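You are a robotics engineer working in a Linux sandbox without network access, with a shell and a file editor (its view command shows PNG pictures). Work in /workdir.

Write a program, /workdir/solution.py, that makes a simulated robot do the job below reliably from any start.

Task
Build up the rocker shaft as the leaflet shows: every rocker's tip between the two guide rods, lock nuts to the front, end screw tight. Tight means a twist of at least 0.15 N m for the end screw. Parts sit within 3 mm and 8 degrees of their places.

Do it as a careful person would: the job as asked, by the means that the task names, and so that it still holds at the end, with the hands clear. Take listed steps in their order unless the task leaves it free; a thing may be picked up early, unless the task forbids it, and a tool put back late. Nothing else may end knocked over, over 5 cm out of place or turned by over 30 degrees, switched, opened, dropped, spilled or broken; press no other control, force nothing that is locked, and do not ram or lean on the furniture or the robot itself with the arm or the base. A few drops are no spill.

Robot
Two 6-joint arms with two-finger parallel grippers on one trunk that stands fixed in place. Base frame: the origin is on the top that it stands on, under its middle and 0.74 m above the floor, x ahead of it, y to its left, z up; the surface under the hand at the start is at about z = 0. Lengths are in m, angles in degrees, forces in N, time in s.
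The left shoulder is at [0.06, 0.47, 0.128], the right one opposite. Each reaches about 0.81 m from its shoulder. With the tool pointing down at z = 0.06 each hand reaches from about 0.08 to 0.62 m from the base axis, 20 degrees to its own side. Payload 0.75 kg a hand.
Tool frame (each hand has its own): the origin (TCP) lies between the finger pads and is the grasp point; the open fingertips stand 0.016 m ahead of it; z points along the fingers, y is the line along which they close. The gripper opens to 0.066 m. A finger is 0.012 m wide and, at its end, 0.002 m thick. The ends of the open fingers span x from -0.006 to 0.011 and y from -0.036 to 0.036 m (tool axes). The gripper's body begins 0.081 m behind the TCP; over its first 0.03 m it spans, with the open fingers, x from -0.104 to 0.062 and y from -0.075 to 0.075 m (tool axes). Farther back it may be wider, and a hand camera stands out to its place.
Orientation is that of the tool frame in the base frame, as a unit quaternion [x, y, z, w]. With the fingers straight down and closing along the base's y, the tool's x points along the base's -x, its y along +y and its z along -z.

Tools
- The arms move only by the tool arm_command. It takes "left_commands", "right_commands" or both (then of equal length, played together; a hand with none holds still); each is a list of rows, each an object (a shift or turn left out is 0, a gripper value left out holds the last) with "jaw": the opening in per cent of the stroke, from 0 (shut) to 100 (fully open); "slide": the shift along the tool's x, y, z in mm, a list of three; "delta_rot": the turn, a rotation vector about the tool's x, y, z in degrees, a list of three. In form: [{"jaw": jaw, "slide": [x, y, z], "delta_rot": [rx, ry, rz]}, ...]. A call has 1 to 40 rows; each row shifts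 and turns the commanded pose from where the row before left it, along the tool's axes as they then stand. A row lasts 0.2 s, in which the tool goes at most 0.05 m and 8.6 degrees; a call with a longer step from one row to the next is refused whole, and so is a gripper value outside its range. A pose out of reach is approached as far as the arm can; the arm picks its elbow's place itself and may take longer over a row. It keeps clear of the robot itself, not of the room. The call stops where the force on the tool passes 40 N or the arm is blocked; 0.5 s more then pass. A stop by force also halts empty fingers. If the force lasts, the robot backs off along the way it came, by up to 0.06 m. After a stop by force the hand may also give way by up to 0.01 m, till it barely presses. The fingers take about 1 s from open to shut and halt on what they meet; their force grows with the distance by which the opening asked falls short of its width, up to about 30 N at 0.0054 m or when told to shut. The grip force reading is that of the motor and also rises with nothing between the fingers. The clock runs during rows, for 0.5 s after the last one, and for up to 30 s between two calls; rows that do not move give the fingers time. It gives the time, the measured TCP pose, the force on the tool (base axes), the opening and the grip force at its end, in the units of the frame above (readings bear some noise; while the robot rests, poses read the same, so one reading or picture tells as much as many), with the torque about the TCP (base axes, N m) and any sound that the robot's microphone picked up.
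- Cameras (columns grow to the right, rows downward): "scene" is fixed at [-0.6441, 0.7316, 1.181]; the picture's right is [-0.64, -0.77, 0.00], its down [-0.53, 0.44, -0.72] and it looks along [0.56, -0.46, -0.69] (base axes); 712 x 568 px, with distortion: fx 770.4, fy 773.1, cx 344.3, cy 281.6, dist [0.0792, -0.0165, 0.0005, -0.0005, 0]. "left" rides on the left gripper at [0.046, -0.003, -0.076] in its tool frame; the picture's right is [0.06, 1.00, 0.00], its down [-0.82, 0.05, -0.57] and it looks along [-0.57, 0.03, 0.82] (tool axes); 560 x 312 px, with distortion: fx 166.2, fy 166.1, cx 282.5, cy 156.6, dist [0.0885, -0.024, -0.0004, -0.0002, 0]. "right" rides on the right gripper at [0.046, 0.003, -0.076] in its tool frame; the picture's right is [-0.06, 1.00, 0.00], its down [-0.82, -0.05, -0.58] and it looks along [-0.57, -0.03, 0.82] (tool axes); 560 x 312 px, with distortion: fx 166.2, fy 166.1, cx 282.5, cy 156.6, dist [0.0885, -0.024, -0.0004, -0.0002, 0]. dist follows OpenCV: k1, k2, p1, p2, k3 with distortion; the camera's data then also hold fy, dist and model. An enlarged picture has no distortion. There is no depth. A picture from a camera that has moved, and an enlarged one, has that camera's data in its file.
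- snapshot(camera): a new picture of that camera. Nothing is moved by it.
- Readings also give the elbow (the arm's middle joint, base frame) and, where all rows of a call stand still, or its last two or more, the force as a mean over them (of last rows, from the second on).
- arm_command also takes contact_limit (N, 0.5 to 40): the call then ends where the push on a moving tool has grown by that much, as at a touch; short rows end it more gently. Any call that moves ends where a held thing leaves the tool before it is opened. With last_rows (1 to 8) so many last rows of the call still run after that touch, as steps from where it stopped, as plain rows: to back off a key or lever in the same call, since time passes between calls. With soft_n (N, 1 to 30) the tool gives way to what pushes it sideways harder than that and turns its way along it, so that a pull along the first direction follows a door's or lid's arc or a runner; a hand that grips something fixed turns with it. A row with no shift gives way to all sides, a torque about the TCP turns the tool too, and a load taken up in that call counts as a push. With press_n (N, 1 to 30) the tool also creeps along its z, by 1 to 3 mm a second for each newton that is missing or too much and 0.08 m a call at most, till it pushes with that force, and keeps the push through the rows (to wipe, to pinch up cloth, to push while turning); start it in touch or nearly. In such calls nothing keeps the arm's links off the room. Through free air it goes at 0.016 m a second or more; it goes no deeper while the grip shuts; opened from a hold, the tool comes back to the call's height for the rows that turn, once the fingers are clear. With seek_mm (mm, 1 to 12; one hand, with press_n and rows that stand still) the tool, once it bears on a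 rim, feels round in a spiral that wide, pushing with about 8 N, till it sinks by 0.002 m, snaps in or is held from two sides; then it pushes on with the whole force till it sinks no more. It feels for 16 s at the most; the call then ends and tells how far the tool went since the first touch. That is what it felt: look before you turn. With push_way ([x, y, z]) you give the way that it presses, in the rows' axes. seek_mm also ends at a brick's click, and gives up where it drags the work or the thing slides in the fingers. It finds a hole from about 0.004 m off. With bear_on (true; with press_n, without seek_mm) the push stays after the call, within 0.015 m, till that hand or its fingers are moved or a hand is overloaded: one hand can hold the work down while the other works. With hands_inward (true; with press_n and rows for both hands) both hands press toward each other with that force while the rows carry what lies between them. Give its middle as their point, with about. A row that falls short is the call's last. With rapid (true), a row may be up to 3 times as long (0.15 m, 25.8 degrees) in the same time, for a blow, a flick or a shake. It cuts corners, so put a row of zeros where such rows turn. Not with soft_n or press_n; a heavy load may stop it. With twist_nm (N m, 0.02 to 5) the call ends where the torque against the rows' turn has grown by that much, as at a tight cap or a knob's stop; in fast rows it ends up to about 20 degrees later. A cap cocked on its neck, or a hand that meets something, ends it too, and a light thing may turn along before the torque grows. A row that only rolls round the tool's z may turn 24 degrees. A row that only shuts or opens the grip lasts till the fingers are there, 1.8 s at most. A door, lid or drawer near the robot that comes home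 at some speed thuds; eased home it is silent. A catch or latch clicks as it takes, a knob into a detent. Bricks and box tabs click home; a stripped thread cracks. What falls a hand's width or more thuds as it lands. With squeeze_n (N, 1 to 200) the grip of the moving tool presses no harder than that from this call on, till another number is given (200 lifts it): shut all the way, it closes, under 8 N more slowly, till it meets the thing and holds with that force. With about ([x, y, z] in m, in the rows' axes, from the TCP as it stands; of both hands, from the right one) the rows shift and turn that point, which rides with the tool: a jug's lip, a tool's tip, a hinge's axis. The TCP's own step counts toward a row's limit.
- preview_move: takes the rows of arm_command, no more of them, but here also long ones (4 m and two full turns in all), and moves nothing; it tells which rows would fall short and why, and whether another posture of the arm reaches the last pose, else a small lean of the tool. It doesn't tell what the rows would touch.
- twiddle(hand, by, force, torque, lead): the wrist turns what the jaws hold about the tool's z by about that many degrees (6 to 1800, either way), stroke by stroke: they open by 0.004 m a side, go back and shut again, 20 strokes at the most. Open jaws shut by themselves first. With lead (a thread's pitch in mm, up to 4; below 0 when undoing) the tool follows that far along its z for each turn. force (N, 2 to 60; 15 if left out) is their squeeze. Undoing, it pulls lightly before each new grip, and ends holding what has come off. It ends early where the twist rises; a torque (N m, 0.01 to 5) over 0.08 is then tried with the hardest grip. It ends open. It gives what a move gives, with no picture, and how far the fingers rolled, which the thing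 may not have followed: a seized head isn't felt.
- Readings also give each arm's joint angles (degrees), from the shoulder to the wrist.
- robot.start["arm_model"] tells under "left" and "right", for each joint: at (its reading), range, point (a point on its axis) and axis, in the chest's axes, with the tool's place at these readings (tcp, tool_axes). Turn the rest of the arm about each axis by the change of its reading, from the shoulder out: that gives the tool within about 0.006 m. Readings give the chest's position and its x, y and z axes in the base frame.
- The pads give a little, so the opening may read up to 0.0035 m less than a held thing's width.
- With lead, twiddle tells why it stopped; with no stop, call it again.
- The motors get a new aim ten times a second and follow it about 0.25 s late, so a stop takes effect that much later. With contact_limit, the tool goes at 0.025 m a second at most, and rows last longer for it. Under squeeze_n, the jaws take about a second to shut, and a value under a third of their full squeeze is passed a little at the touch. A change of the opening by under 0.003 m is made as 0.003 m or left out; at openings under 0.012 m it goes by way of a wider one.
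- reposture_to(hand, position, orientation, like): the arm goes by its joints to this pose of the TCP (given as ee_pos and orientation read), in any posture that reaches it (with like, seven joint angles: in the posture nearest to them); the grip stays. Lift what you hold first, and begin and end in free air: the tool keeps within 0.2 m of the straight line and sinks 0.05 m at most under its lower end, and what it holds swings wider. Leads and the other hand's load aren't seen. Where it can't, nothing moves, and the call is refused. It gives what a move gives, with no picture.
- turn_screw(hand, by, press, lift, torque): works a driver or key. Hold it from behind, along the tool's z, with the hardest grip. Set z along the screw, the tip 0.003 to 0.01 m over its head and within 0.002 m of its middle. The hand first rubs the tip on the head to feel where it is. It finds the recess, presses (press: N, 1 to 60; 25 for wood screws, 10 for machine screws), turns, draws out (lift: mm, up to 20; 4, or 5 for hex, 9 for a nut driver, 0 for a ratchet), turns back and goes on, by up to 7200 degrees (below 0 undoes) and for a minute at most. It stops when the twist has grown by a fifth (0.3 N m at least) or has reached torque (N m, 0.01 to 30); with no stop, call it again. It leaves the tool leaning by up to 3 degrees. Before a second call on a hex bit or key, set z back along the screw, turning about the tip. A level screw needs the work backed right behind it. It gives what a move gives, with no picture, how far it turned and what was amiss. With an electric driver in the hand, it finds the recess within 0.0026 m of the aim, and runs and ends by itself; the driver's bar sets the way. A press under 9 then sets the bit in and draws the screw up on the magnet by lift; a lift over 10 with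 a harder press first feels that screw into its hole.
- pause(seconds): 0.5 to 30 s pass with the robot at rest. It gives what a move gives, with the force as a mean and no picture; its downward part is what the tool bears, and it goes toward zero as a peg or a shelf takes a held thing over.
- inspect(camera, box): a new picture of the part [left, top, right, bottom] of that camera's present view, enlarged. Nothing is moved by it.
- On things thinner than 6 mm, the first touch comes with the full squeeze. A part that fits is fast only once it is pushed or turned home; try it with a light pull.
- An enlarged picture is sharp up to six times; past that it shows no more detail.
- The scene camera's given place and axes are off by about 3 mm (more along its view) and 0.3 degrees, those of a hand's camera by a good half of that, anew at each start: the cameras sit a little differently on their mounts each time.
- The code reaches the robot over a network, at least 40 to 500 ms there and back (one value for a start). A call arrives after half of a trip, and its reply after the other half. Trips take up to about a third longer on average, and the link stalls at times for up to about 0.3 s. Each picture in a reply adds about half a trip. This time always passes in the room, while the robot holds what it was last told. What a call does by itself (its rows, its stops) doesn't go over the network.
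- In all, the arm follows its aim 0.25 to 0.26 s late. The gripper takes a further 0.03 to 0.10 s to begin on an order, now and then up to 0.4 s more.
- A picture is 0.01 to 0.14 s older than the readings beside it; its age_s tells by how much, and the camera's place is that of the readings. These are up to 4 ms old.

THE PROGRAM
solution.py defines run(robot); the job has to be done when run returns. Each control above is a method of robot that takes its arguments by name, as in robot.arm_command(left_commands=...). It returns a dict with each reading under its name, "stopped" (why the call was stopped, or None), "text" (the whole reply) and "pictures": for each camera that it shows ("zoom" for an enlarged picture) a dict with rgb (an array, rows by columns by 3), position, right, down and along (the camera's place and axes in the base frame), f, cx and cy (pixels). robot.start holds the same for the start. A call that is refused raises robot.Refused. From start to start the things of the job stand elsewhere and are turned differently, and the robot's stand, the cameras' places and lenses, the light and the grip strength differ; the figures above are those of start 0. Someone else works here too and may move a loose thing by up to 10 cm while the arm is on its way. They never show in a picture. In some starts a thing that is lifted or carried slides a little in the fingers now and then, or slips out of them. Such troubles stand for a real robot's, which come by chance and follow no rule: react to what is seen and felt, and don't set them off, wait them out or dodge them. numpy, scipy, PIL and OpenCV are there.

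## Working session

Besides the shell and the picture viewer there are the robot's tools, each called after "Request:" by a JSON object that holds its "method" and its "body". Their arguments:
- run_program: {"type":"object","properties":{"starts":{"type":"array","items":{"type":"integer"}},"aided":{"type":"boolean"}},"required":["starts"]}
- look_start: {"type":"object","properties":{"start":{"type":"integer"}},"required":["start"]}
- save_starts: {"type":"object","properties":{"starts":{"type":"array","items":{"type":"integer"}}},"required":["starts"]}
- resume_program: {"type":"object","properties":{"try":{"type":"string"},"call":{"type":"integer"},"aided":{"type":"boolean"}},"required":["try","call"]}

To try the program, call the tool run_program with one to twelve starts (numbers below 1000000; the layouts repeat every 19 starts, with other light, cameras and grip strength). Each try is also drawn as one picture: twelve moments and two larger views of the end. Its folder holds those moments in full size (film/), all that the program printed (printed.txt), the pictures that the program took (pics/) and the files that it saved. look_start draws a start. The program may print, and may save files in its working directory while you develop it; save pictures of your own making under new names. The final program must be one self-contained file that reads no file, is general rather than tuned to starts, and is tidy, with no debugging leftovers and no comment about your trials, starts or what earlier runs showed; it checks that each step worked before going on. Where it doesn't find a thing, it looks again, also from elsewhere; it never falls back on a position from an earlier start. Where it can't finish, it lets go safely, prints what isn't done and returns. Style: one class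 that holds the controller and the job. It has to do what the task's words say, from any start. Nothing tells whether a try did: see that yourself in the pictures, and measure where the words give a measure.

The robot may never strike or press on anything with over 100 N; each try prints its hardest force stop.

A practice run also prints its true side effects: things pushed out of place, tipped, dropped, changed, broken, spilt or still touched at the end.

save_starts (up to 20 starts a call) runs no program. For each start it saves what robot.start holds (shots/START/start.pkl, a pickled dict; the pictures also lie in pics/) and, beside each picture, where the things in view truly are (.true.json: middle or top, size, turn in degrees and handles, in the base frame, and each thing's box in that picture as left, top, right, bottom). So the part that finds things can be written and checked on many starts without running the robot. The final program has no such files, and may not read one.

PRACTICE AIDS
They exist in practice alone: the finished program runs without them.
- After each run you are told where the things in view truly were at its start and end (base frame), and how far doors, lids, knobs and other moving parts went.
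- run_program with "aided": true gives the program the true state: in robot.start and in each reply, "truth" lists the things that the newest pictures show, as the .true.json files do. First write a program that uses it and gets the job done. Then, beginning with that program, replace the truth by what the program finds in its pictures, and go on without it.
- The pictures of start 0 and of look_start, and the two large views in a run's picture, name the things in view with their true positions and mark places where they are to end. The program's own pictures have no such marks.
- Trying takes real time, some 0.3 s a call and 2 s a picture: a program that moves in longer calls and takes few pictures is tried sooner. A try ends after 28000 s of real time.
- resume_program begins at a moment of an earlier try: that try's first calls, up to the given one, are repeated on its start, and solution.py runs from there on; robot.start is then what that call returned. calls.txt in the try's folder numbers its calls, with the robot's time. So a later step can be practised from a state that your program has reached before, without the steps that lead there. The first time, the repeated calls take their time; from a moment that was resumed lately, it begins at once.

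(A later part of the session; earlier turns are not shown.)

```bash
cd /workdir/dev; wc -l src/*; cat src/a_head.py
```

```text
   377 src/a_head.py
   342 src/b_est.py
   295 src/c_find.py
   213 src/d_move.py
   424 src/e_hand.py
   265 src/f_screw.py
    69 src/g_job.py
  1985 total
"""Builds up the rocker shaft on its jig.

Lengths are in mm and angles in degrees, in the base frame unless a name says otherwise.
The arms' readings are several degrees off, so a Kalman filter keeps each arm's calibration
together with the poses of the jig and the parts, and corrects all of them from the edges
seen in every hand picture.
"""
from contextlib import suppress
from itertools import combinations, islice, product
from types import SimpleNamespace as Record

import cv2
import numpy as np
from scipy.linalg import block_diag
from scipy.spatial import ConvexHull
from scipy.spatial.transform import Rotation

# The leaflet's order, from the foot of the shaft upward.
ORDER = ['collar', 'exhaust', 'pedestal', 'intake', 'sleeve', 'intake', 'pedestal', 'exhaust',
         'sleeve', 'exhaust', 'pedestal', 'intake', 'collar', 'cap']
ROCKERS = ('exhaust', 'intake')
ROUND = ('collar', 'sleeve', 'cap', 'screw')
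UP = np.array([0., 0., 1.])
TABLE = np.array([[-200., -520.], [600., 520.]])            # where things are looked for
ON_TABLE = [10, 10, 0.05, 0.02, 0.02, 15]                   # doubt about a thing that stands there
IN_HAND = [2, 1, 2, 2, 4, 2]                                # and about one just taken, in tool axes
SLIP = [0.15, 0.05, 0.15, 0.5, 0.8, 0.3]                    # how far it may move there unseen
PLAIN_MATCH, SURE_MATCH = 0.55, 0.66                        # scores to know a thing again, and anew
SURVEY_LINES = (220, 110, 330, 170)                         # x of the lines from which the hands look
TILES = [(188, 100, 378, 206), (110, 5, 300, 111), (265, 5, 455, 111)]  # what the open fingers leave free

# Arm: a shoulder, an elbow and a spherical wrist. SIDE is the sign of a shoulder's y.
SIDE = {'left': 1, 'right': -1}
OTHER = {'left': 'right', 'right': 'left'}
SHOULDER = np.array([60., 470., 128.])
UPPER_ARM, ARM_KINK = np.hypot(300, 60), np.degrees(np.arctan2(60, 300))
FOREARM, WRIST_TO_TCP = 300., 199.74
TOOL_AXES = np.array([[0., 0, 1], [0, 1, 0], [-1, 0, 0]])
JOINT_MIN = np.array([-58., -100, 28, -170, 8, -172])
JOINT_MAX = np.array([76.2, 66, 172, 170, 123, 172])
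GUARD_RADIUS, GUARD_TOP = 112., 94.                         # the robot keeps a hand so far from its arm's foot
SAG = np.array([0, 0.13, 0.115, 0.45, 0.38, 0])             # how far a joint gives to its load
PLAY = np.array([0.3, 0.07, 0.2, 0.12, 0.15, 0.25])         # friction's dead band, each way
PLAY_BY_LOAD = np.array([0, 0.075, 0.07, 0, 0, 0])
STEP_SCATTER = np.array([0.08, 0.08, 0.1, 0.2, 0.18, 0.2])  # of a joint's step, from stick-slip
STROKE = 66.
LIGHT_GRIP = 5.                                             # N; lets a part find its own way
STROKE_ANGLE = 160.                                         # of one twirl of the screw
HOVER = 40.                                                 # how high a hand waits over a place
SQUARELY = np.array([1, 1, 1.0, 1, 1, 0.5])                 # weights of a pose's error in mm and degrees
CENTRED = np.array([1, 1, 0.3, 0.5, 0.5, 0.3])
FINGERTIP = np.array([2.6, 0., 16.3])                       # middle of the tips, tool axes
TIP_CORNER = np.array([7.8, 0., 16.5])                      # and their corner on the camera's side
THREADED = 224.                                             # as low as a hand can hold a part on the shaft
SHORT_FALL = 60.                                            # a part may slide so far down the shaft by itself
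LIFT_TOP, LIFT_BACK = 197., 35.                             # where the other hand takes over, and its way in
TIGHT = 0.6                                                 # N m at the wrist, 0.15 of which is its friction
DETOUR = 12.                                                # the cost of setting a part down for a better grip
AWKWARD = 19.                                               # at this cost a part is rather drawn nearer first
ATTEMPTS = 7

# An arm's calibration, and how little is known of it at first.
OFFSET, BASE, MOUNT_TURN, MOUNT_SHIFT, WOBBLE = (slice(0, 6), slice(6, 9), slice(9, 12),
                                                 slice(12, 15), slice(15, 21))
WOBBLE_SIGMA = np.array([0.05, 0.07, 0.07, 0.15, 0.15, 0.15])
ARM_SIGMA = np.r_[1, 1, 1, 2.5, 2.5, 2.5, [7] * 3, [0.25] * 3, [1.2] * 3, WOBBLE_SIGMA]


def turn(axis, angle):
    """Rotation about the x, y or z axis (0, 1, 2)."""
    c, s = np.cos(np.radians(angle)), np.sin(np.radians(angle))
    i, j = (axis + 1) % 3, (axis + 2) % 3
    matrix = np.eye(3)
    matrix[i, i], matrix[i, j], matrix[j, i], matrix[j, j] = c, -s, s, c
    return matrix


def from_rotvec(vector):
    return cv2.Rodrigues(np.radians(vector))[0]


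def to_rotvec(matrix):
    return Rotation.from_matrix(matrix).as_rotvec(degrees=True)


def yaw_of(matrix):
    return np.degrees(np.arctan2(matrix[1, 0], matrix[0, 0]))


def wrap(angle):
    return (angle + 180) % 360 - 180


def cost_of(option):
    return option.cost


def leaning(heading, lean, side_lean=0.):
    """Tool axes with the fingers down and toward a heading; lean > 0 has the camera on top."""
    return turn(2, heading + 180) @ turn(0, side_lean) @ turn(1, 180 + lean)


def aim_at(p, R, point=FINGERTIP, weights=SQUARELY):
    """A pose for the tool, with the point of the tool that matters and how its errors count."""
    return Record(p=p, R=R, point=point, weights=weights)


def forward(hand, q):
    """TCP, tool axes and elbow of the nominal arm."""
    sign = -SIDE[hand]
    swing = turn(2, sign * q[0])
    elbow = SHOULDER * [1, -sign, 1] + (swing @ turn(1, q[1] + ARM_KINK))[:, 2] * UPPER_ARM
    forearm = swing @ turn(1, q[1] + q[2] - 90)
    wrist = forearm @ turn(0, sign * q[3]) @ turn(1, q[4]) @ turn(0, sign * q[5])
    return elbow + forearm[:, 0] * FOREARM + wrist[:, 0] * WRIST_TO_TCP, wrist @ TOOL_AXES, elbow


def inverse(hand, p, R):
    """Joint angles of the nominal arm, or None beyond its reach."""
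    sign = -SIDE[hand]
    wrist = p - R[:, 2] * WRIST_TO_TCP - SHOULDER * [1, -sign, 1]
    out, span = np.hypot(*wrist[:2]), np.linalg.norm(wrist)
    if not 60 < span < UPPER_ARM + FOREARM:
        return None
    shoulder = np.arccos((UPPER_ARM ** 2 + span ** 2 - FOREARM ** 2) / (2 * UPPER_ARM * span))
    elbow = np.arccos((UPPER_ARM ** 2 + FOREARM ** 2 - span ** 2) / (2 * UPPER_ARM * FOREARM))
    swing = np.degrees(np.arctan2(wrist[1], wrist[0]))
    q2 = np.degrees(np.arctan2(out, wrist[2]) - shoulder) - ARM_KINK
    q3 = 180 - np.degrees(elbow) + ARM_KINK
    M = (turn(2, swing) @ turn(1, q2 + q3 - 90)).T @ R @ TOOL_AXES.T
    q4, q5, q6 = np.degrees([np.arctan2(M[1, 0], -M[2, 0]), np.arccos(np.clip(M[0, 0], -1, 1)),
                             np.arctan2(M[0, 1], M[0, 2])])
    return np.array([sign * swing, q2, q3, sign * q4, q5, sign * q6])


def gravity_load(hand, q):
    """The weight's torque on each joint, in a unit that SAG and PLAY_BY_LOAD go by."""
    def energy(angles):
        p, R, elbow = forward(hand, angles)
        return 0.8 * elbow[2] + 1.6 * p[2] - (0.6 * WRIST_TO_TCP + 100) * R[2, 2]

    return (np.array([energy(q + step) for step in 0.01 * np.eye(6)]) - energy(q)) / np.radians(1)


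# Shapes, made of convex solids.

def circle(radius, x=0., y=0., corners=24):
    angles = np.arange(corners) * 2 * np.pi / corners
    return np.c_[np.cos(angles), np.sin(angles)] * radius * (1 + 3.3 / corners ** 2) + [x, y]


def polygon(width, corners, first=0.):
    """A regular outline, so wide across its flats, with its first corner at that angle."""
    angles = np.radians(first + np.arange(corners) * 360 / corners)
    return np.c_[np.cos(angles), np.sin(angles)] * width / 2 / np.cos(np.pi / corners)


def rectangle(x0, x1, y0, y1):
    return np.array([(x0, y0), (x1, y0), (x1, y1), (x0, y1)], float)


def mirrored(half):
    return np.array(half + [(x, -y) for x, y in half[::-1]], float)


def level(outline, z):
    return np.c_[outline, np.full(len(outline), float(z))]


def hull(*layers, bore=0., plain=True):
    """The solid round these points; plain: its outline shows plainly in pictures."""
    points = np.concatenate(layers).astype(float)
    mesh = ConvexHull(points)
    pairs = np.array([(face, other) for face, others in enumerate(mesh.neighbors) for other in others
                      if face < other and mesh.equations[face, :3] @ mesh.equations[other, :3] < 0.99999])
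    ends = points[[np.intersect1d(*mesh.simplices[pair]) for pair in pairs]]
    low, high = points.min(0), points.max(0)
    return Record(corners=points[mesh.vertices], planes=np.unique(mesh.equations.round(6), axis=0),
                  ends=ends, faces=mesh.equations[pairs], middle=points.mean(0), low=low, high=high,
                  size=np.linalg.norm(points - points.mean(0), axis=1).max(), bore=bore, plain=plain)


def prism(outline, bottom, top, **options):
    return hull(level(outline, bottom), level(outline, top), **options)


def shape(height, solids, rims=(), fine_rims=()):
    """rims are (radius, z) of circles about the z axis; the fine ones show only from close by."""
    return Record(height=height, solids=solids, rims=list(rims), fine_rims=list(fine_rims))


def bored(outline, height, *extras):
    return shape(height, [prism(outline, 0.3, height - 0.3, bore=BORE), *extras], [(BORE, height - CHAMFER)],
                 [(BORE + CHAMFER, height), (BORE, CHAMFER)])


BORE, CHAMFER = 9.15, 1.4
SHAFT_TOP, SEAT = 257.6, 36.
CAP_SEAT, CAP_TOP, SCREW_DROPPED = 253.6, 264.6, 272.1
SCREW_HEAD, SCREW_LENGTH, SCREW_PITCH = 8., 18., 1.25
SCREW_IN_BLOCK, KEY_IN_BLOCK = np.array([0., -70., 36.]), np.array([0., 0., 6.])
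HANDLE = np.array([0., 0., 76.])                            # the middle of the key's T-handle
LEAFLET = np.array([(-210., -97, 0), (210, -97, 0), (210, 38, 265), (-210, 38, 265)])
ROCKER = bored(mirrored([(44.5, 2), (40, 6), (3.6, 15.25), (-3, 15.25), (-28.5, 7.6), (-33.2, 3)]), 16,
               prism(rectangle(-29, -20, -17, 15), 3, 13, plain=False))
SHAPES = {
    'exhaust': ROCKER,
    'intake': ROCKER,
    'pedestal': bored(mirrored([(28, 19), (4, 19), (-9.3, 11.1), (-12.6, 7.25), (-14.3, 2.5)])[:, ::-1], 20),
    'sleeve': bored(circle(12.9), 20),
    'collar': bored(circle(13.95), 10),
    'cap': shape(11, [prism(circle(13.95), 0.5, 10.5, bore=4.3)], [(4.3, 10.2)]),
    'screw': shape(SCREW_HEAD, [prism(circle(6.5), 0, 7.6), prism(circle(4), -17.4, 0)]),
    'key': shape(84, [prism(polygon(6, 6), 0, 55), hull(level(circle(4.5), 55), level(circle(6.3), 68)),
                      hull(*[np.roll(level(polygon(width, 8, 22.5), x), 1, 1) + HANDLE
                             for width, x in ((9, -32), (16, -27.5), (16, 27.5), (9, 32))])]),
    # The block's origin lies under the key's hole.
    'block': shape(36, [prism(rectangle(-30, 30, -95, 25), 0, 35.5)], [], [(4.75, 36)]),
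    # The leaflet's stand has a margin all round, as only the scene camera measures it.
    'leaflet': shape(275, [hull(level(rectangle(-230, 230, -110, 110), 0), level(rectangle(-230, 230, 28, 55), 275))]),
    # The jig's x points from the shaft to the fence; the rods stand at -y.
    'jig': shape(SHAFT_TOP, [
        hull(level(circle(9), SEAT), level(circle(9), SHAFT_TOP - 1.5), level(circle(7.5), SHAFT_TOP), bore=4.),
        prism(rectangle(-54, 54, -68.9, 68.9), 0, 10),
        prism(rectangle(-20, 29, -20, 20), 10, SEAT, plain=False),
        hull(level(rectangle(29.2, 37.2, -20, 20), 10), level(rectangle(29.2, 37.2, -20, 20), 230.5),
             level(rectangle(33, 37.2, -20, 20), 237.5)),
        *[hull(level(circle(2.9, x, -35.9, 12), 10), level(circle(2.9, x, -35.9, 12), 237.5), [(x, -35.9, 240.5)])
          for x in (-13.5, 13.5)],
        *[prism(circle(4.6, x, y, 12), 10, 14) for x in (-44.3, 44.3) for y in (-59.4, 59.4)]],
        [(4., SHAFT_TOP - 0.8)], [(7.5, SHAFT_TOP)]),
    'trunk': shape(700, [prism(circle(52), 0, 72), prism(rectangle(-45, 40, -40, 40), 72, 135),
                         hull(level(circle(30), 100), level(circle(30, -160), 560)),
                         *[prism(circle(105, 60, y, 8), 0, 30) for y in (-470, 470)],
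                         *[prism(circle(70, 60, y, 8), 30, 130) for y in (-470, 470)]]),
}
# Ways to grip a part: the point between the fingertips, the hand's heading, the width, a cost
# and, for the key, a lean to the side.
FLANK = 15                                                  # the slant of a rocker's sides
ROCKER_GRIPS = [((-back, back * sign, 8), ahead + skew * sign, width, cost) for ahead in (0, 180) for sign in (1, -1)
                for skew, back, width, cost in ((0, 0, 30.5, 0), (FLANK, 0, 31, 2), (30, 1, 36, 6), (45, 2, 46, 12))
                if skew or sign > 0]
GRIPS = {
    'exhaust': ROCKER_GRIPS,
    'intake': ROCKER_GRIPS,
    'key': [(HANDLE + 4 * leaning(heading, 0, side)[:, 2] + 16 * bool(side) * turn(2, heading)[:, 0],
             heading, 22.6 if side else 16, 8 * bool(side), side) for heading in (0, 180) for side in (0, 45, -45)],
    'pedestal': [((0, 6.8, 10), heading, 42.5, 0) for heading in (0, 180)]
                + [((0, 14, 10), heading, 38, 1) for heading in (90, 270)]
                + [((5.4 * sign, 8, 10), ahead - 34 * sign, 48, 3) for ahead in (0, 180) for sign in (1, -1)],
    **{kind: [((0, 0, z), heading, width, 0) for heading in range(0, 360, 15)]
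       for kind, z, width in (('collar', 4, 28), ('cap', 4.5, 28), ('sleeve', 10, 26), ('screw', 4.5, 13))},
}
THREADING_LEANS = (30, 36, 24, 18, 41)                      # the camera then looks down the bore
ALL_LEANS = THREADING_LEANS + (10, 0, -15, -30, -40, -46, -51, -56)
# The finger on the tool's +y side when the jaws are shut, and the boxes that hold the rest of a hand.
FINGER = hull([(-2.6, 0, 16.5), (7.8, 0, 16.5), (-2.6, 1.6, 16.5), (7.8, 1.6, 16.5),
               (-27, 7, -56), (28, 5, -50), (-27, 24, -56), (29, 24, -48),
               (-20, 7, -81), (20, 7, -81), (-20, 26, -81), (20, 26, -81)])
PALM = [((-32, 35), (-75, 75), (-111, -81)), ((35, 62), (-16, 16), (-111, -81)),
        ((-104, -45), (-30, 30), (-125, -92)), ((-75, -32), (-30, 30), (-150, -81))]
SHAPES['finger'] = shape(0, [FINGER])
SHAPES['palm'] = shape(0, [*(prism(rectangle(*x, *y), *z) for x, y, z in PALM), prism(circle(45, corners=8), -240, -111)])


def along_segments(ends, lengths, spacing):
    """Points spread evenly over line segments, and the segment that each lies on."""
    total = np.cumsum(lengths)
    count = max(8, int(total[-1] / spacing))
    places = (np.arange(count) + 0.5) * total[-1] / count
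    index = np.searchsorted(total, places)
    back = (total[index] - places) / lengths[index]
    return ends[index, 1] + back[:, None] * (ends[index, 0] - ends[index, 1]), index


def wire(solid, spacing):
    """Points along a solid's edges."""
    lengths = np.linalg.norm(solid.ends[:, 1] - solid.ends[:, 0], axis=1)
    return np.r_[solid.corners, along_segments(solid.ends, lengths, spacing)[0]]


def box_points(x, y, z):
    return np.array(list(product(*(np.linspace(a, b, int((b - a) / 14) + 2) for a, b in (x, y, z)))))


FINGER_POINTS = wire(FINGER, 9)
PALM_POINTS = np.concatenate([box_points(*box) for box in PALM])


def shape_edges(form, eye, spacing, fine):
    """Points, tangents and loop numbers of the edges that a shape shows to an eye.

    spacing is an angle in radians. Seen from the eye, a tangent has the material on its left.
    """
    points, tangents = [], []
    for solid in form.solids:
        facing = solid.faces @ np.r_[eye, 1] > 0
        ends = solid.ends[facing[:, 0] != facing[:, 1]]
        if solid.plain and len(ends):
            rays = (ends - eye) / np.linalg.norm(ends - eye, axis=2, keepdims=True)
            sweep = np.cross(rays[:, 0], rays[:, 1])
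            sides = (ends[:, 1] - ends[:, 0]) * np.sign(sweep @ (eye - solid.middle))[:, None]
            spots, index = along_segments(ends, np.linalg.norm(sweep, axis=1) + 1e-9, spacing)
            points.append(spots)
            tangents.append(sides[index] / (np.linalg.norm(sides[index], axis=1, keepdims=True) + 1e-9))
    for radius, z in form.rims + (form.fine_rims if fine else []):
        ring = circle(1, corners=max(12, int(2 * np.pi * radius / spacing / np.linalg.norm(eye - z * UP))))
        ring /= ring[0, 0]
        points.append(level(ring * radius, z))
        tangents.append(level(ring[:, ::-1] * [1, -1], 0))
    loops = np.repeat(np.arange(len(points)), [len(loop) for loop in points])
    return np.concatenate(points), np.concatenate(tangents), loops


def blocks_view(solid, eye, points, margin):
    """Which points lie behind a solid grown by the margin, all in the solid's frame."""
    rays = points - eye
    toward = solid.middle - eye
    if (np.linalg.norm(np.cross(rays, toward), axis=1) / np.linalg.norm(rays, axis=1)).min() > solid.size + margin:
        return np.zeros(len(points), bool)
    rate = rays @ solid.planes[:, :3].T
    cross = (margin - solid.planes @ np.r_[eye, 1]) / np.where(np.abs(rate) < 1e-9, 1e-9, rate)
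    enter = np.where(rate < 0, cross, 0).max(1)
    hidden = enter < np.where(rate >= 0, cross, 1).min(1, initial=1)
    if solid.bore:
        ends = (solid.high[2] - 1.2, solid.low[2] + 1.2)
        shares = [np.clip((z - eye[2]) / np.where(rays[:, 2] == 0, 1e-9, rays[:, 2]), 0, 1) for z in ends]
        radii = [np.linalg.norm(eye[:2] + rays[:, :2] * share[:, None], axis=1) for share in shares]
        hidden &= np.maximum(*radii) > solid.bore - margin
    return hidden


# Pictures.

def sample(image, pixels):
    pixels = pixels.astype(np.float32)
    flat = pixels.reshape(-1, pixels.shape[-2], 2)
    values = cv2.remap(image, flat[..., 0], flat[..., 1], cv2.INTER_LINEAR, borderMode=cv2.BORDER_REPLICATE)
    return values.reshape(pixels.shape[:-1] + image.shape[2:])


def colour_of(rgb, background):
    """Lightness, redness and yellowness against the background, as logarithms."""
    red, green, blue = np.moveaxis(np.log((rgb + 4) / (background + 4)), -1, 0)
    return (red + green + blue) / 3, red - green, green - blue


def edge_field(image, blur):
    """The structure tensor of a picture, in a form from which edge_strength reads."""
    smooth = cv2.GaussianBlur(image, (0, 0), blur)
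    gx, gy = (cv2.Sobel(smooth, cv2.CV_32F, *order, scale=blur / 8) for order in ((1, 0), (0, 1)))
    return np.dstack([(gx * gx - gy * gy).sum(2), 2 * (gx * gy).sum(2)])


def edge_strength(field, pixels, normals):
    """0 to 1: how plainly an edge with that normal runs through each pixel."""
    tensor = sample(field, pixels)
    nx, ny = normals[..., 0], normals[..., 1]
    across = np.maximum(tensor[..., 0] * (nx * nx - ny * ny) + tensor[..., 1] * 2 * nx * ny, 0)
    return across / (across + 0.3 ** 2)


def measure_edges(image, pixels, normals, reach):
    """Offset along each normal to the plainest edge near by, and that edge's weight."""
    offsets = np.arange(-reach - 1.5, reach + 1.6, 0.5)
    line = pixels[:, None] + offsets[:, None] * normals[:, None]
    along = normals[:, None, ::-1] * [1.2, -1.2]
    profile = sum(sample(image, line + k * along) for k in (-1, 0, 1)) / 3
    slope, offsets = np.linalg.norm(profile[:, 4:] - profile[:, :-4], axis=2), offsets[2:-2]
    peak = (slope[:, 1:-1] >= slope[:, :-2]) & (slope[:, 1:-1] >= slope[:, 2:])
    best = np.argmax(peak * slope[:, 1:-1] * np.exp(-(offsets[1:-1] / reach) ** 2), 1) + 1
    rows = np.arange(len(best))
    before, at, after = (slope[rows, best + k] for k in (-1, 0, 1))
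    fraction = np.clip(0.5 * (before - after) / np.minimum(before - 2 * at + after, -1e-6), -1, 1)
    return offsets[best] + 0.5 * fraction, peak[rows, best - 1] * at ** 2 / (at ** 2 + 0.5 ** 2)
```

```bash
cd /workdir/dev; cat src/b_est.py
```

```text
class ShaftBuilder:
    """The controller and the job."""

    class Failed(Exception):
        """A step that could not be done."""

    def __init__(self, robot):
        self.robot = robot
        self.reply = robot.start
        self.covariance = np.zeros((0, 0))
        self.bodies = [self.new_body('trunk', (0, 0, 0))]
        self.jig = None
        self.stack = []
        self.lost_at = None
        self.key_home = None
        self.lifts = {}
        self.witness = None
        self.arms = {hand: self.new_arm(hand) for hand in SIDE}

    # What is known: the arms' calibration and the bodies' poses.

    def new_state(self, sigmas):
        first = len(self.covariance)
        self.covariance = block_diag(self.covariance, np.diag(np.square(sigmas)))
        return np.arange(first, len(self.covariance))

    def new_arm(self, hand):
        p, R = self.read_pose(hand)
        position, axes = self.read_camera(self.robot.start['pictures'][hand])
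        q = inverse(hand, p, R)
        return Record(hand=hand, cal=np.zeros(len(ARM_SIGMA)), state=self.new_state(ARM_SIGMA),
                      mount=(R.T @ (position - p), R.T @ axes), lens=self.robot.start['pictures'][hand],
                      command=None, aimed=None, last_seen=q, lag=np.zeros(6), play=np.zeros(6), jaw=STROKE)

    def read_pose(self, hand):
        return (np.array(self.reply[hand + '_ee_pos']) * 1000,
                Rotation.from_quat(self.reply[hand + '_orientation']).as_matrix())

    @staticmethod
    def read_camera(picture):
        axes = np.array([picture['right'], picture['down'], picture['along']]).T
        return np.array(picture['position']) * 1000, Rotation.from_matrix(axes).as_matrix()

    def joints(self, hand):
        """The joint readings, in the finer form that the reading of the pose gives."""
        if hand not in self.reply:
            q = inverse(hand, *self.read_pose(hand))
            read = np.delete(self.reply[hand + '_joint angles'], 2)
            self.reply[hand] = q if q is not None and np.abs(q - read).max() < 1 else read
        return self.reply[hand]

    def opening(self, hand):
        return self.reply[hand + '_gripper_width'] * 1000

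    def tool(self, hand, q=None, cal=None):
        """Where the tool truly is at these joint readings."""
        q = self.joints(hand) if q is None else q
        cal = self.arms[hand].cal if cal is None else cal
        p, R, _ = forward(hand, q + cal[OFFSET] + cal[WOBBLE])
        return p + cal[BASE], R

    def camera(self, hand, q=None, cal=None):
        cal = self.arms[hand].cal if cal is None else cal
        p, R = self.tool(hand, q, cal)
        position, axes = self.arms[hand].mount
        return p + R @ (position + cal[MOUNT_SHIFT]), R @ from_rotvec(cal[MOUNT_TURN]) @ axes

    def reach(self, hand, p, R, spare=0.):
        """Joint readings that truly put the tool there, or None if the arm can't."""
        cal = self.arms[hand].cal
        q = inverse(hand, p - cal[BASE], R)
        if q is None:
            return None
        q = wrap(q - cal[OFFSET] - cal[WOBBLE])
        return q if (q > JOINT_MIN + spare).all() and (q < JOINT_MAX - spare).all() else None

    def pose(self, body):
        """A body's pose is kept in the base frame, or in the frame of the tool that holds it."""
        if body.hand is None:
            return body.p, body.R
        p, R = self.tool(body.hand)
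        return p + R @ body.p, R @ body.R

    @staticmethod
    def new_body(kind, p, yaw=0.):
        return Record(kind=kind, form=SHAPES[kind], p=np.array(p, float), R=turn(2, yaw),
                      hand=None, state=None, mounted=False, spurned=[])

    def limbs(self, hand):
        """A hand as bodies that stand in the way: two fingers, then the palm."""
        fingers = [Record(form=SHAPES['finger'], p=np.array([0, sign * self.opening(hand) / 2, 0]),
                          R=np.diag([1., sign, 1.]), hand=hand) for sign in (1, -1)]
        return fingers + [Record(form=SHAPES['palm'], p=np.zeros(3), R=np.eye(3), hand=hand)]

    def doubt(self, body, sigmas, axes=np.eye(3)):
        """Forgets how well a body was known; sigmas are shifts and turns about the given axes."""
        if body.state is None:
            body.state = self.new_state(np.zeros(6))
        self.covariance[body.state] = self.covariance[:, body.state] = 0
        frame = block_diag(axes, axes)
        self.covariance[np.ix_(body.state, body.state)] = frame @ np.diag(np.square(sigmas)) @ frame.T

    def keep(self, body, shift=20.):
        """Takes a body that stands on the table into the model."""
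        self.doubt(body, [shift, shift] + ON_TABLE[2:])
        self.bodies.append(body)

    def correct(self, change):
        for arm in self.arms.values():
            arm.cal += change[arm.state]
        for body in self.bodies:
            if body.state is not None:
                body.p = body.p + change[body.state[:3]]
                body.R = from_rotvec(change[body.state[3:]]) @ body.R

    def remember(self):
        return (self.covariance.copy(), [(arm, arm.cal.copy()) for arm in self.arms.values()],
                [(body, body.p, body.R) for body in self.bodies])

    def go_back_to(self, memory):
        covariance, arms, bodies = memory
        self.covariance, self.bodies = covariance.copy(), [body for body, _, _ in bodies]
        for arm, cal in arms:
            arm.cal = cal.copy()
        for body, p, R in bodies:
            body.p, body.R = p, R

    def forget(self, body):
        self.bodies = [other for other in self.bodies if other is not body]

    def loose(self, *kinds):
        """The parts that lie on the table, all or of the given kinds."""
        return [body for body in self.bodies
                if body.kind in (kinds or ORDER) and body.hand is None and not body.mounted]

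    def the(self, kind):
        return next((body for body in self.bodies if body.kind == kind), None)

    def held(self, hand):
        return next((body for body in self.bodies if body.hand == hand), None)

    def knows(self, body):
        return any(body is other for other in self.bodies)

    def age_wobble(self, arm, q):
        """The part of the error that belongs to one posture fades as the arm leaves it."""
        travel = np.linalg.norm(q - arm.last_seen)
        if travel > 0.3:
            kept, state = 0.95 * np.exp(-travel / 25), arm.state[WOBBLE]
            arm.cal[WOBBLE] *= kept
            self.covariance[state] *= kept
            self.covariance[:, state] *= kept
            self.covariance[state, state] += (1 - kept ** 2) * WOBBLE_SIGMA ** 2
            arm.last_seen = q

    def twists(self, frame, hand):
        """How the tool's or the camera's frame moves with each number of the arm's calibration."""
        arm = self.arms[hand]
        p, R = frame(hand)
        result = np.zeros((6, len(self.covariance)))
        for k, step in zip(arm.state, np.eye(len(arm.cal)) * 1e-3):
            moved, turned = frame(hand, cal=arm.cal + step)
            spin = (turned @ R.T)[[2, 0, 1], [1, 2, 0]] / 1e-3
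            result[:, k] = np.r_[(moved - p) / 1e-3 - np.cross(spin, p), spin]
        return result

    def body_twists(self, body):
        """How a body moves with each number of the model."""
        motion, axes = np.zeros((6, len(self.covariance))), np.eye(3)
        if body.hand:
            motion, axes = self.twists(self.tool, body.hand), self.tool(body.hand)[1]
        if body.state is not None:
            p, spins = self.pose(body)[0], np.radians(axes)
            motion[:, body.state] += np.block([[axes, np.cross(p, spins.T).T], [np.zeros((3, 3)), spins]])
        return motion

    def allow_slip(self, body):
        """A held body may have shifted a little, and swung about the fingertips."""
        slip = np.eye(6)
        slip[:3, 3:] = np.radians(np.cross(np.eye(3), body.p - FINGERTIP).T)
        self.covariance[np.ix_(body.state, body.state)] += slip * np.square(SLIP) @ slip.T

    def touches(self, body, point, seat, height):
        """Corrects the model by a touch: this point of a held body is as high as the seat's top."""
        motion = self.body_twists(body) - self.body_twists(seat)
        rate = motion[2] + np.cross(motion[3:].T, point)[:, 2]
        spread = self.covariance @ rate
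        gain = spread / (rate @ spread + 0.2 ** 2)
        self.correct(gain * (height - point[2]))
        self.covariance -= np.outer(gain, spread)

    # Seeing.

    def photograph(self, hand, box):
        picture = self.robot.inspect(camera=hand, box=[int(round(v)) for v in box])['pictures']['zoom']
        return self.new_view(hand, picture)

    def look_at(self, hand, point, radius):
        """An enlarged picture of what lies within the radius of a point."""
        lens = self.arms[hand].lens
        eye, axes = self.camera(hand)
        local = (point - eye) @ axes
        local[2] = max(local[2], 0.3 * np.linalg.norm(local))
        matrix = np.array([[lens['f'], 0, lens['cx']], [0, lens.get('fy', lens['f']), lens['cy']], [0, 0, 1]])
        middle = cv2.projectPoints(local[None], np.zeros(3), np.zeros(3), matrix, np.array(lens['dist']))[0].ravel()
        size = np.array(lens['rgb'].shape[1::-1])
        half = size * np.clip(lens['f'] * radius * np.linalg.norm(local) / local[2] ** 2 / size[1], 1 / 12, 1 / 2)
        middle = np.clip(middle, half, size - half)
        return self.photograph(hand, np.r_[middle - half, middle + half])

    def new_view(self, hand, picture):
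        for arm in self.arms.values():
            self.age_wobble(arm, self.joints(arm.hand))
        rgb = picture['rgb'].astype(np.float32)
        image = np.sqrt(rgb + 8) * 11 / np.sqrt(np.clip(np.median(rgb), 70, 200) + 8)
        return Record(hand=hand, limbs=self.limbs(hand)[:2] + self.limbs(OTHER[hand]), rgb=rgb, image=image, fields={},
                      smooth=cv2.GaussianBlur(image, (0, 0), 0.9), focal=picture['f'],
                      centre=np.array([picture['cx'], picture['cy']]), size=np.array(rgb.shape[1::-1]))

    def project(self, view, points):
        eye, axes = self.camera(view.hand)
        local = (points - eye) @ axes
        return view.centre + view.focal * local[..., :2] / np.maximum(local[..., 2:], 1)

    def on_level(self, view, pixels, z):
        """The points at height z that these pixels show."""
        eye, axes = self.camera(view.hand)
        flat = (np.array(pixels, float) - view.centre) / view.focal
        rays = np.concatenate([flat, np.ones_like(flat[..., :1])], -1) @ axes.T
        return eye + rays * (z - eye[2]) / np.minimum(rays[..., 2:], -0.2)

    def behind(self, view, points, body, margin):
        p, R = self.pose(body)
        local = (np.vstack([self.camera(view.hand)[0], points]) - p) @ R
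        return np.any([blocks_view(solid, local[0], local[1:], margin) for solid in body.form.solids], 0)

    def behind_hands(self, view, points, margin=1.5):
        return np.any([self.behind(view, points, limb, margin) for limb in view.limbs], 0)

    def visible(self, view, points, owner=None):
        pixels = self.project(view, points)
        seen = ((pixels > 3) & (pixels < view.size - 4)).all(1)
        if not seen.any():
            return seen
        seen &= ~self.behind_hands(view, points)
        for body in self.bodies:
            if body is not owner and not (owner and body.kind == owner.kind == 'jig'):
                seen &= ~self.behind(view, points, body, 0.2)
        return seen & ~self.behind(view, points, owner, -0.45) if owner else seen

    def edges(self, view, body, fine=False, spacing=5., heights=(-np.inf, np.inf)):
        """The edges that a body should show in a picture, about spacing pixels apart."""
        p, R = self.pose(body)
        eye, axes = self.camera(view.hand)
        pixel = max((p + R[:, 2] * min(body.form.height, heights[1]) - eye) @ axes[:, 2], 20) / view.focal
        points, tangents, loops = shape_edges(body.form, (eye - p) @ R, spacing / view.focal, fine and pixel < 0.24)
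        wanted = (points[:, 2] > heights[0]) & (points[:, 2] < heights[1])
        seen = wanted & self.visible(view, p + points @ R.T, body)
        local, points, tangents = points[seen], p + points[seen] @ R.T, tangents[seen] @ R.T
        pixels = self.project(view, points)
        normals = (self.project(view, points + 0.01 * tangents) - pixels)[:, ::-1] * [-1, 1]
        normals /= np.linalg.norm(normals, axis=1, keepdims=True) + 1e-12
        return Record(local=local, points=points, pixels=pixels, normals=normals, loops=loops[seen],
                      share=seen.sum() / max(wanted.sum(), 1), pixel=pixel)

    def match(self, view, edges, radius, angles=(0,), scales=(1,)):
        """Slides edges over the picture, up to radius pixels; gives the best score and place."""
        if len(edges.pixels) < 8:
            return 0., edges.pixels
        blur = int(np.clip(round(0.55 / edges.pixel), 1, 4))
        if blur not in view.fields:
            view.fields[blur] = edge_field(view.image, blur)
        steps = np.arange(-(radius // blur), radius // blur + 1) * blur * 1.
        shifts = np.stack(np.meshgrid(steps, steps), -1).reshape(-1, 1, 2)
        shifts = shifts[np.linalg.norm(shifts[:, 0], axis=1) <= radius + 0.5]
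        middle, best = edges.pixels.mean(0), (-1., None)
        for angle, scale in product(angles, scales):
            spin = turn(2, angle)[:2, :2].T
            pixels = middle + (edges.pixels - middle) @ spin * scale
            scores = np.concatenate([edge_strength(view.fields[blur], pixels + some, edges.normals @ spin).mean(1)
                                     for some in np.array_split(shifts, len(shifts) // 8000 + 1)])
            if scores.max() > best[0]:
                best = scores.max(), pixels + shifts[scores.argmax(), 0]
        return best

    def fit(self, view, bodies, matched=(), reach=4.):
        """Corrects the whole model from the edges of these bodies (iterated Kalman update).

        matched: (body, edges, pixels) that match gave; the fit sets out from those.
        """
        size = len(self.covariance)
        change = np.zeros(size)
        for stage in [None] * (3 if matched else 0) + [reach, reach, reach * 0.6, 2., 1.5, 1.5]:
            camera_twists = self.twists(self.camera, view.hand)
            information, pull = np.zeros((size, size)), np.zeros(size)
            for body, edges, offsets, weights in self.observe(view, bodies, matched, stage):
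                normal, gradient = self.edge_equations(view, edges, offsets, weights)
                motion = self.body_twists(body) - camera_twists
                information += motion.T @ normal @ motion
                pull += motion.T @ (gradient + normal @ motion @ change)
            gain = self.covariance @ np.linalg.inv(np.eye(size) + information @ self.covariance)
            self.correct(gain @ pull - change)
            change = gain @ pull
        self.covariance = (gain + gain.T) / 2

    def observe(self, view, bodies, matched, reach):
        if reach is None:
            for body, edges, pixels in matched:
                p, R = self.pose(body)
                edges.points = p + edges.local @ R.T
                offsets = ((pixels - self.project(view, edges.points)) * edges.normals).sum(1)
                yield body, edges, offsets, np.ones(len(offsets))
            return
        for body in bodies:
            edges = self.edges(view, body, fine=reach <= 2)
            if len(edges.points) >= 8:
                offsets, weights = measure_edges(view.smooth, edges.pixels, edges.normals, max(reach, 1.5))
                yield body, edges, offsets, weights / (1 + (offsets / (0.5 * reach)) ** 2)

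    def edge_equations(self, view, edges, offsets, weights):
        """Normal equations for a body's twist, allowing for a small bias in each loop of edges."""
        eye, axes = self.camera(view.hand)
        local = (edges.points - eye) @ axes
        depthwise = -(edges.normals * local[:, :2]).sum(1) / local[:, 2]
        rate = view.focal / local[:, 2:] * np.c_[edges.normals, depthwise] @ axes.T
        loops = edges.loops[:, None] == np.unique(edges.loops)
        biases = np.c_[loops, loops * edges.normals[:, :1], loops * edges.normals[:, 1:]]
        sigmas = np.repeat([0.4 + 0.12 / edges.pixel, 0.25 + 0.03 / edges.pixel], [loops.shape[1], 2 * loops.shape[1]])
        design = np.c_[rate, np.cross(edges.points, rate), biases]
        normal, gradient = design.T * weights @ design, design.T @ (weights * offsets)
        share = normal[:6, 6:] @ np.linalg.inv(normal[6:, 6:] + np.diag(sigmas ** -2.))
        return normal[:6, :6] - share @ normal[6:, :6], gradient[:6] - share @ gradient[6:]

    def agreement(self, view, body):
        """The share of a body's edges that are found where the model has them."""
        edges = self.edges(view, body)
        if len(edges.points) < 8:
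            return 0.
        slack = 1 + 0.35 / edges.pixel
        offsets, weights = measure_edges(view.smooth, edges.pixels, edges.normals, 2 * slack)
        return np.mean((np.abs(offsets) < slack) & (weights > 0.2))
```

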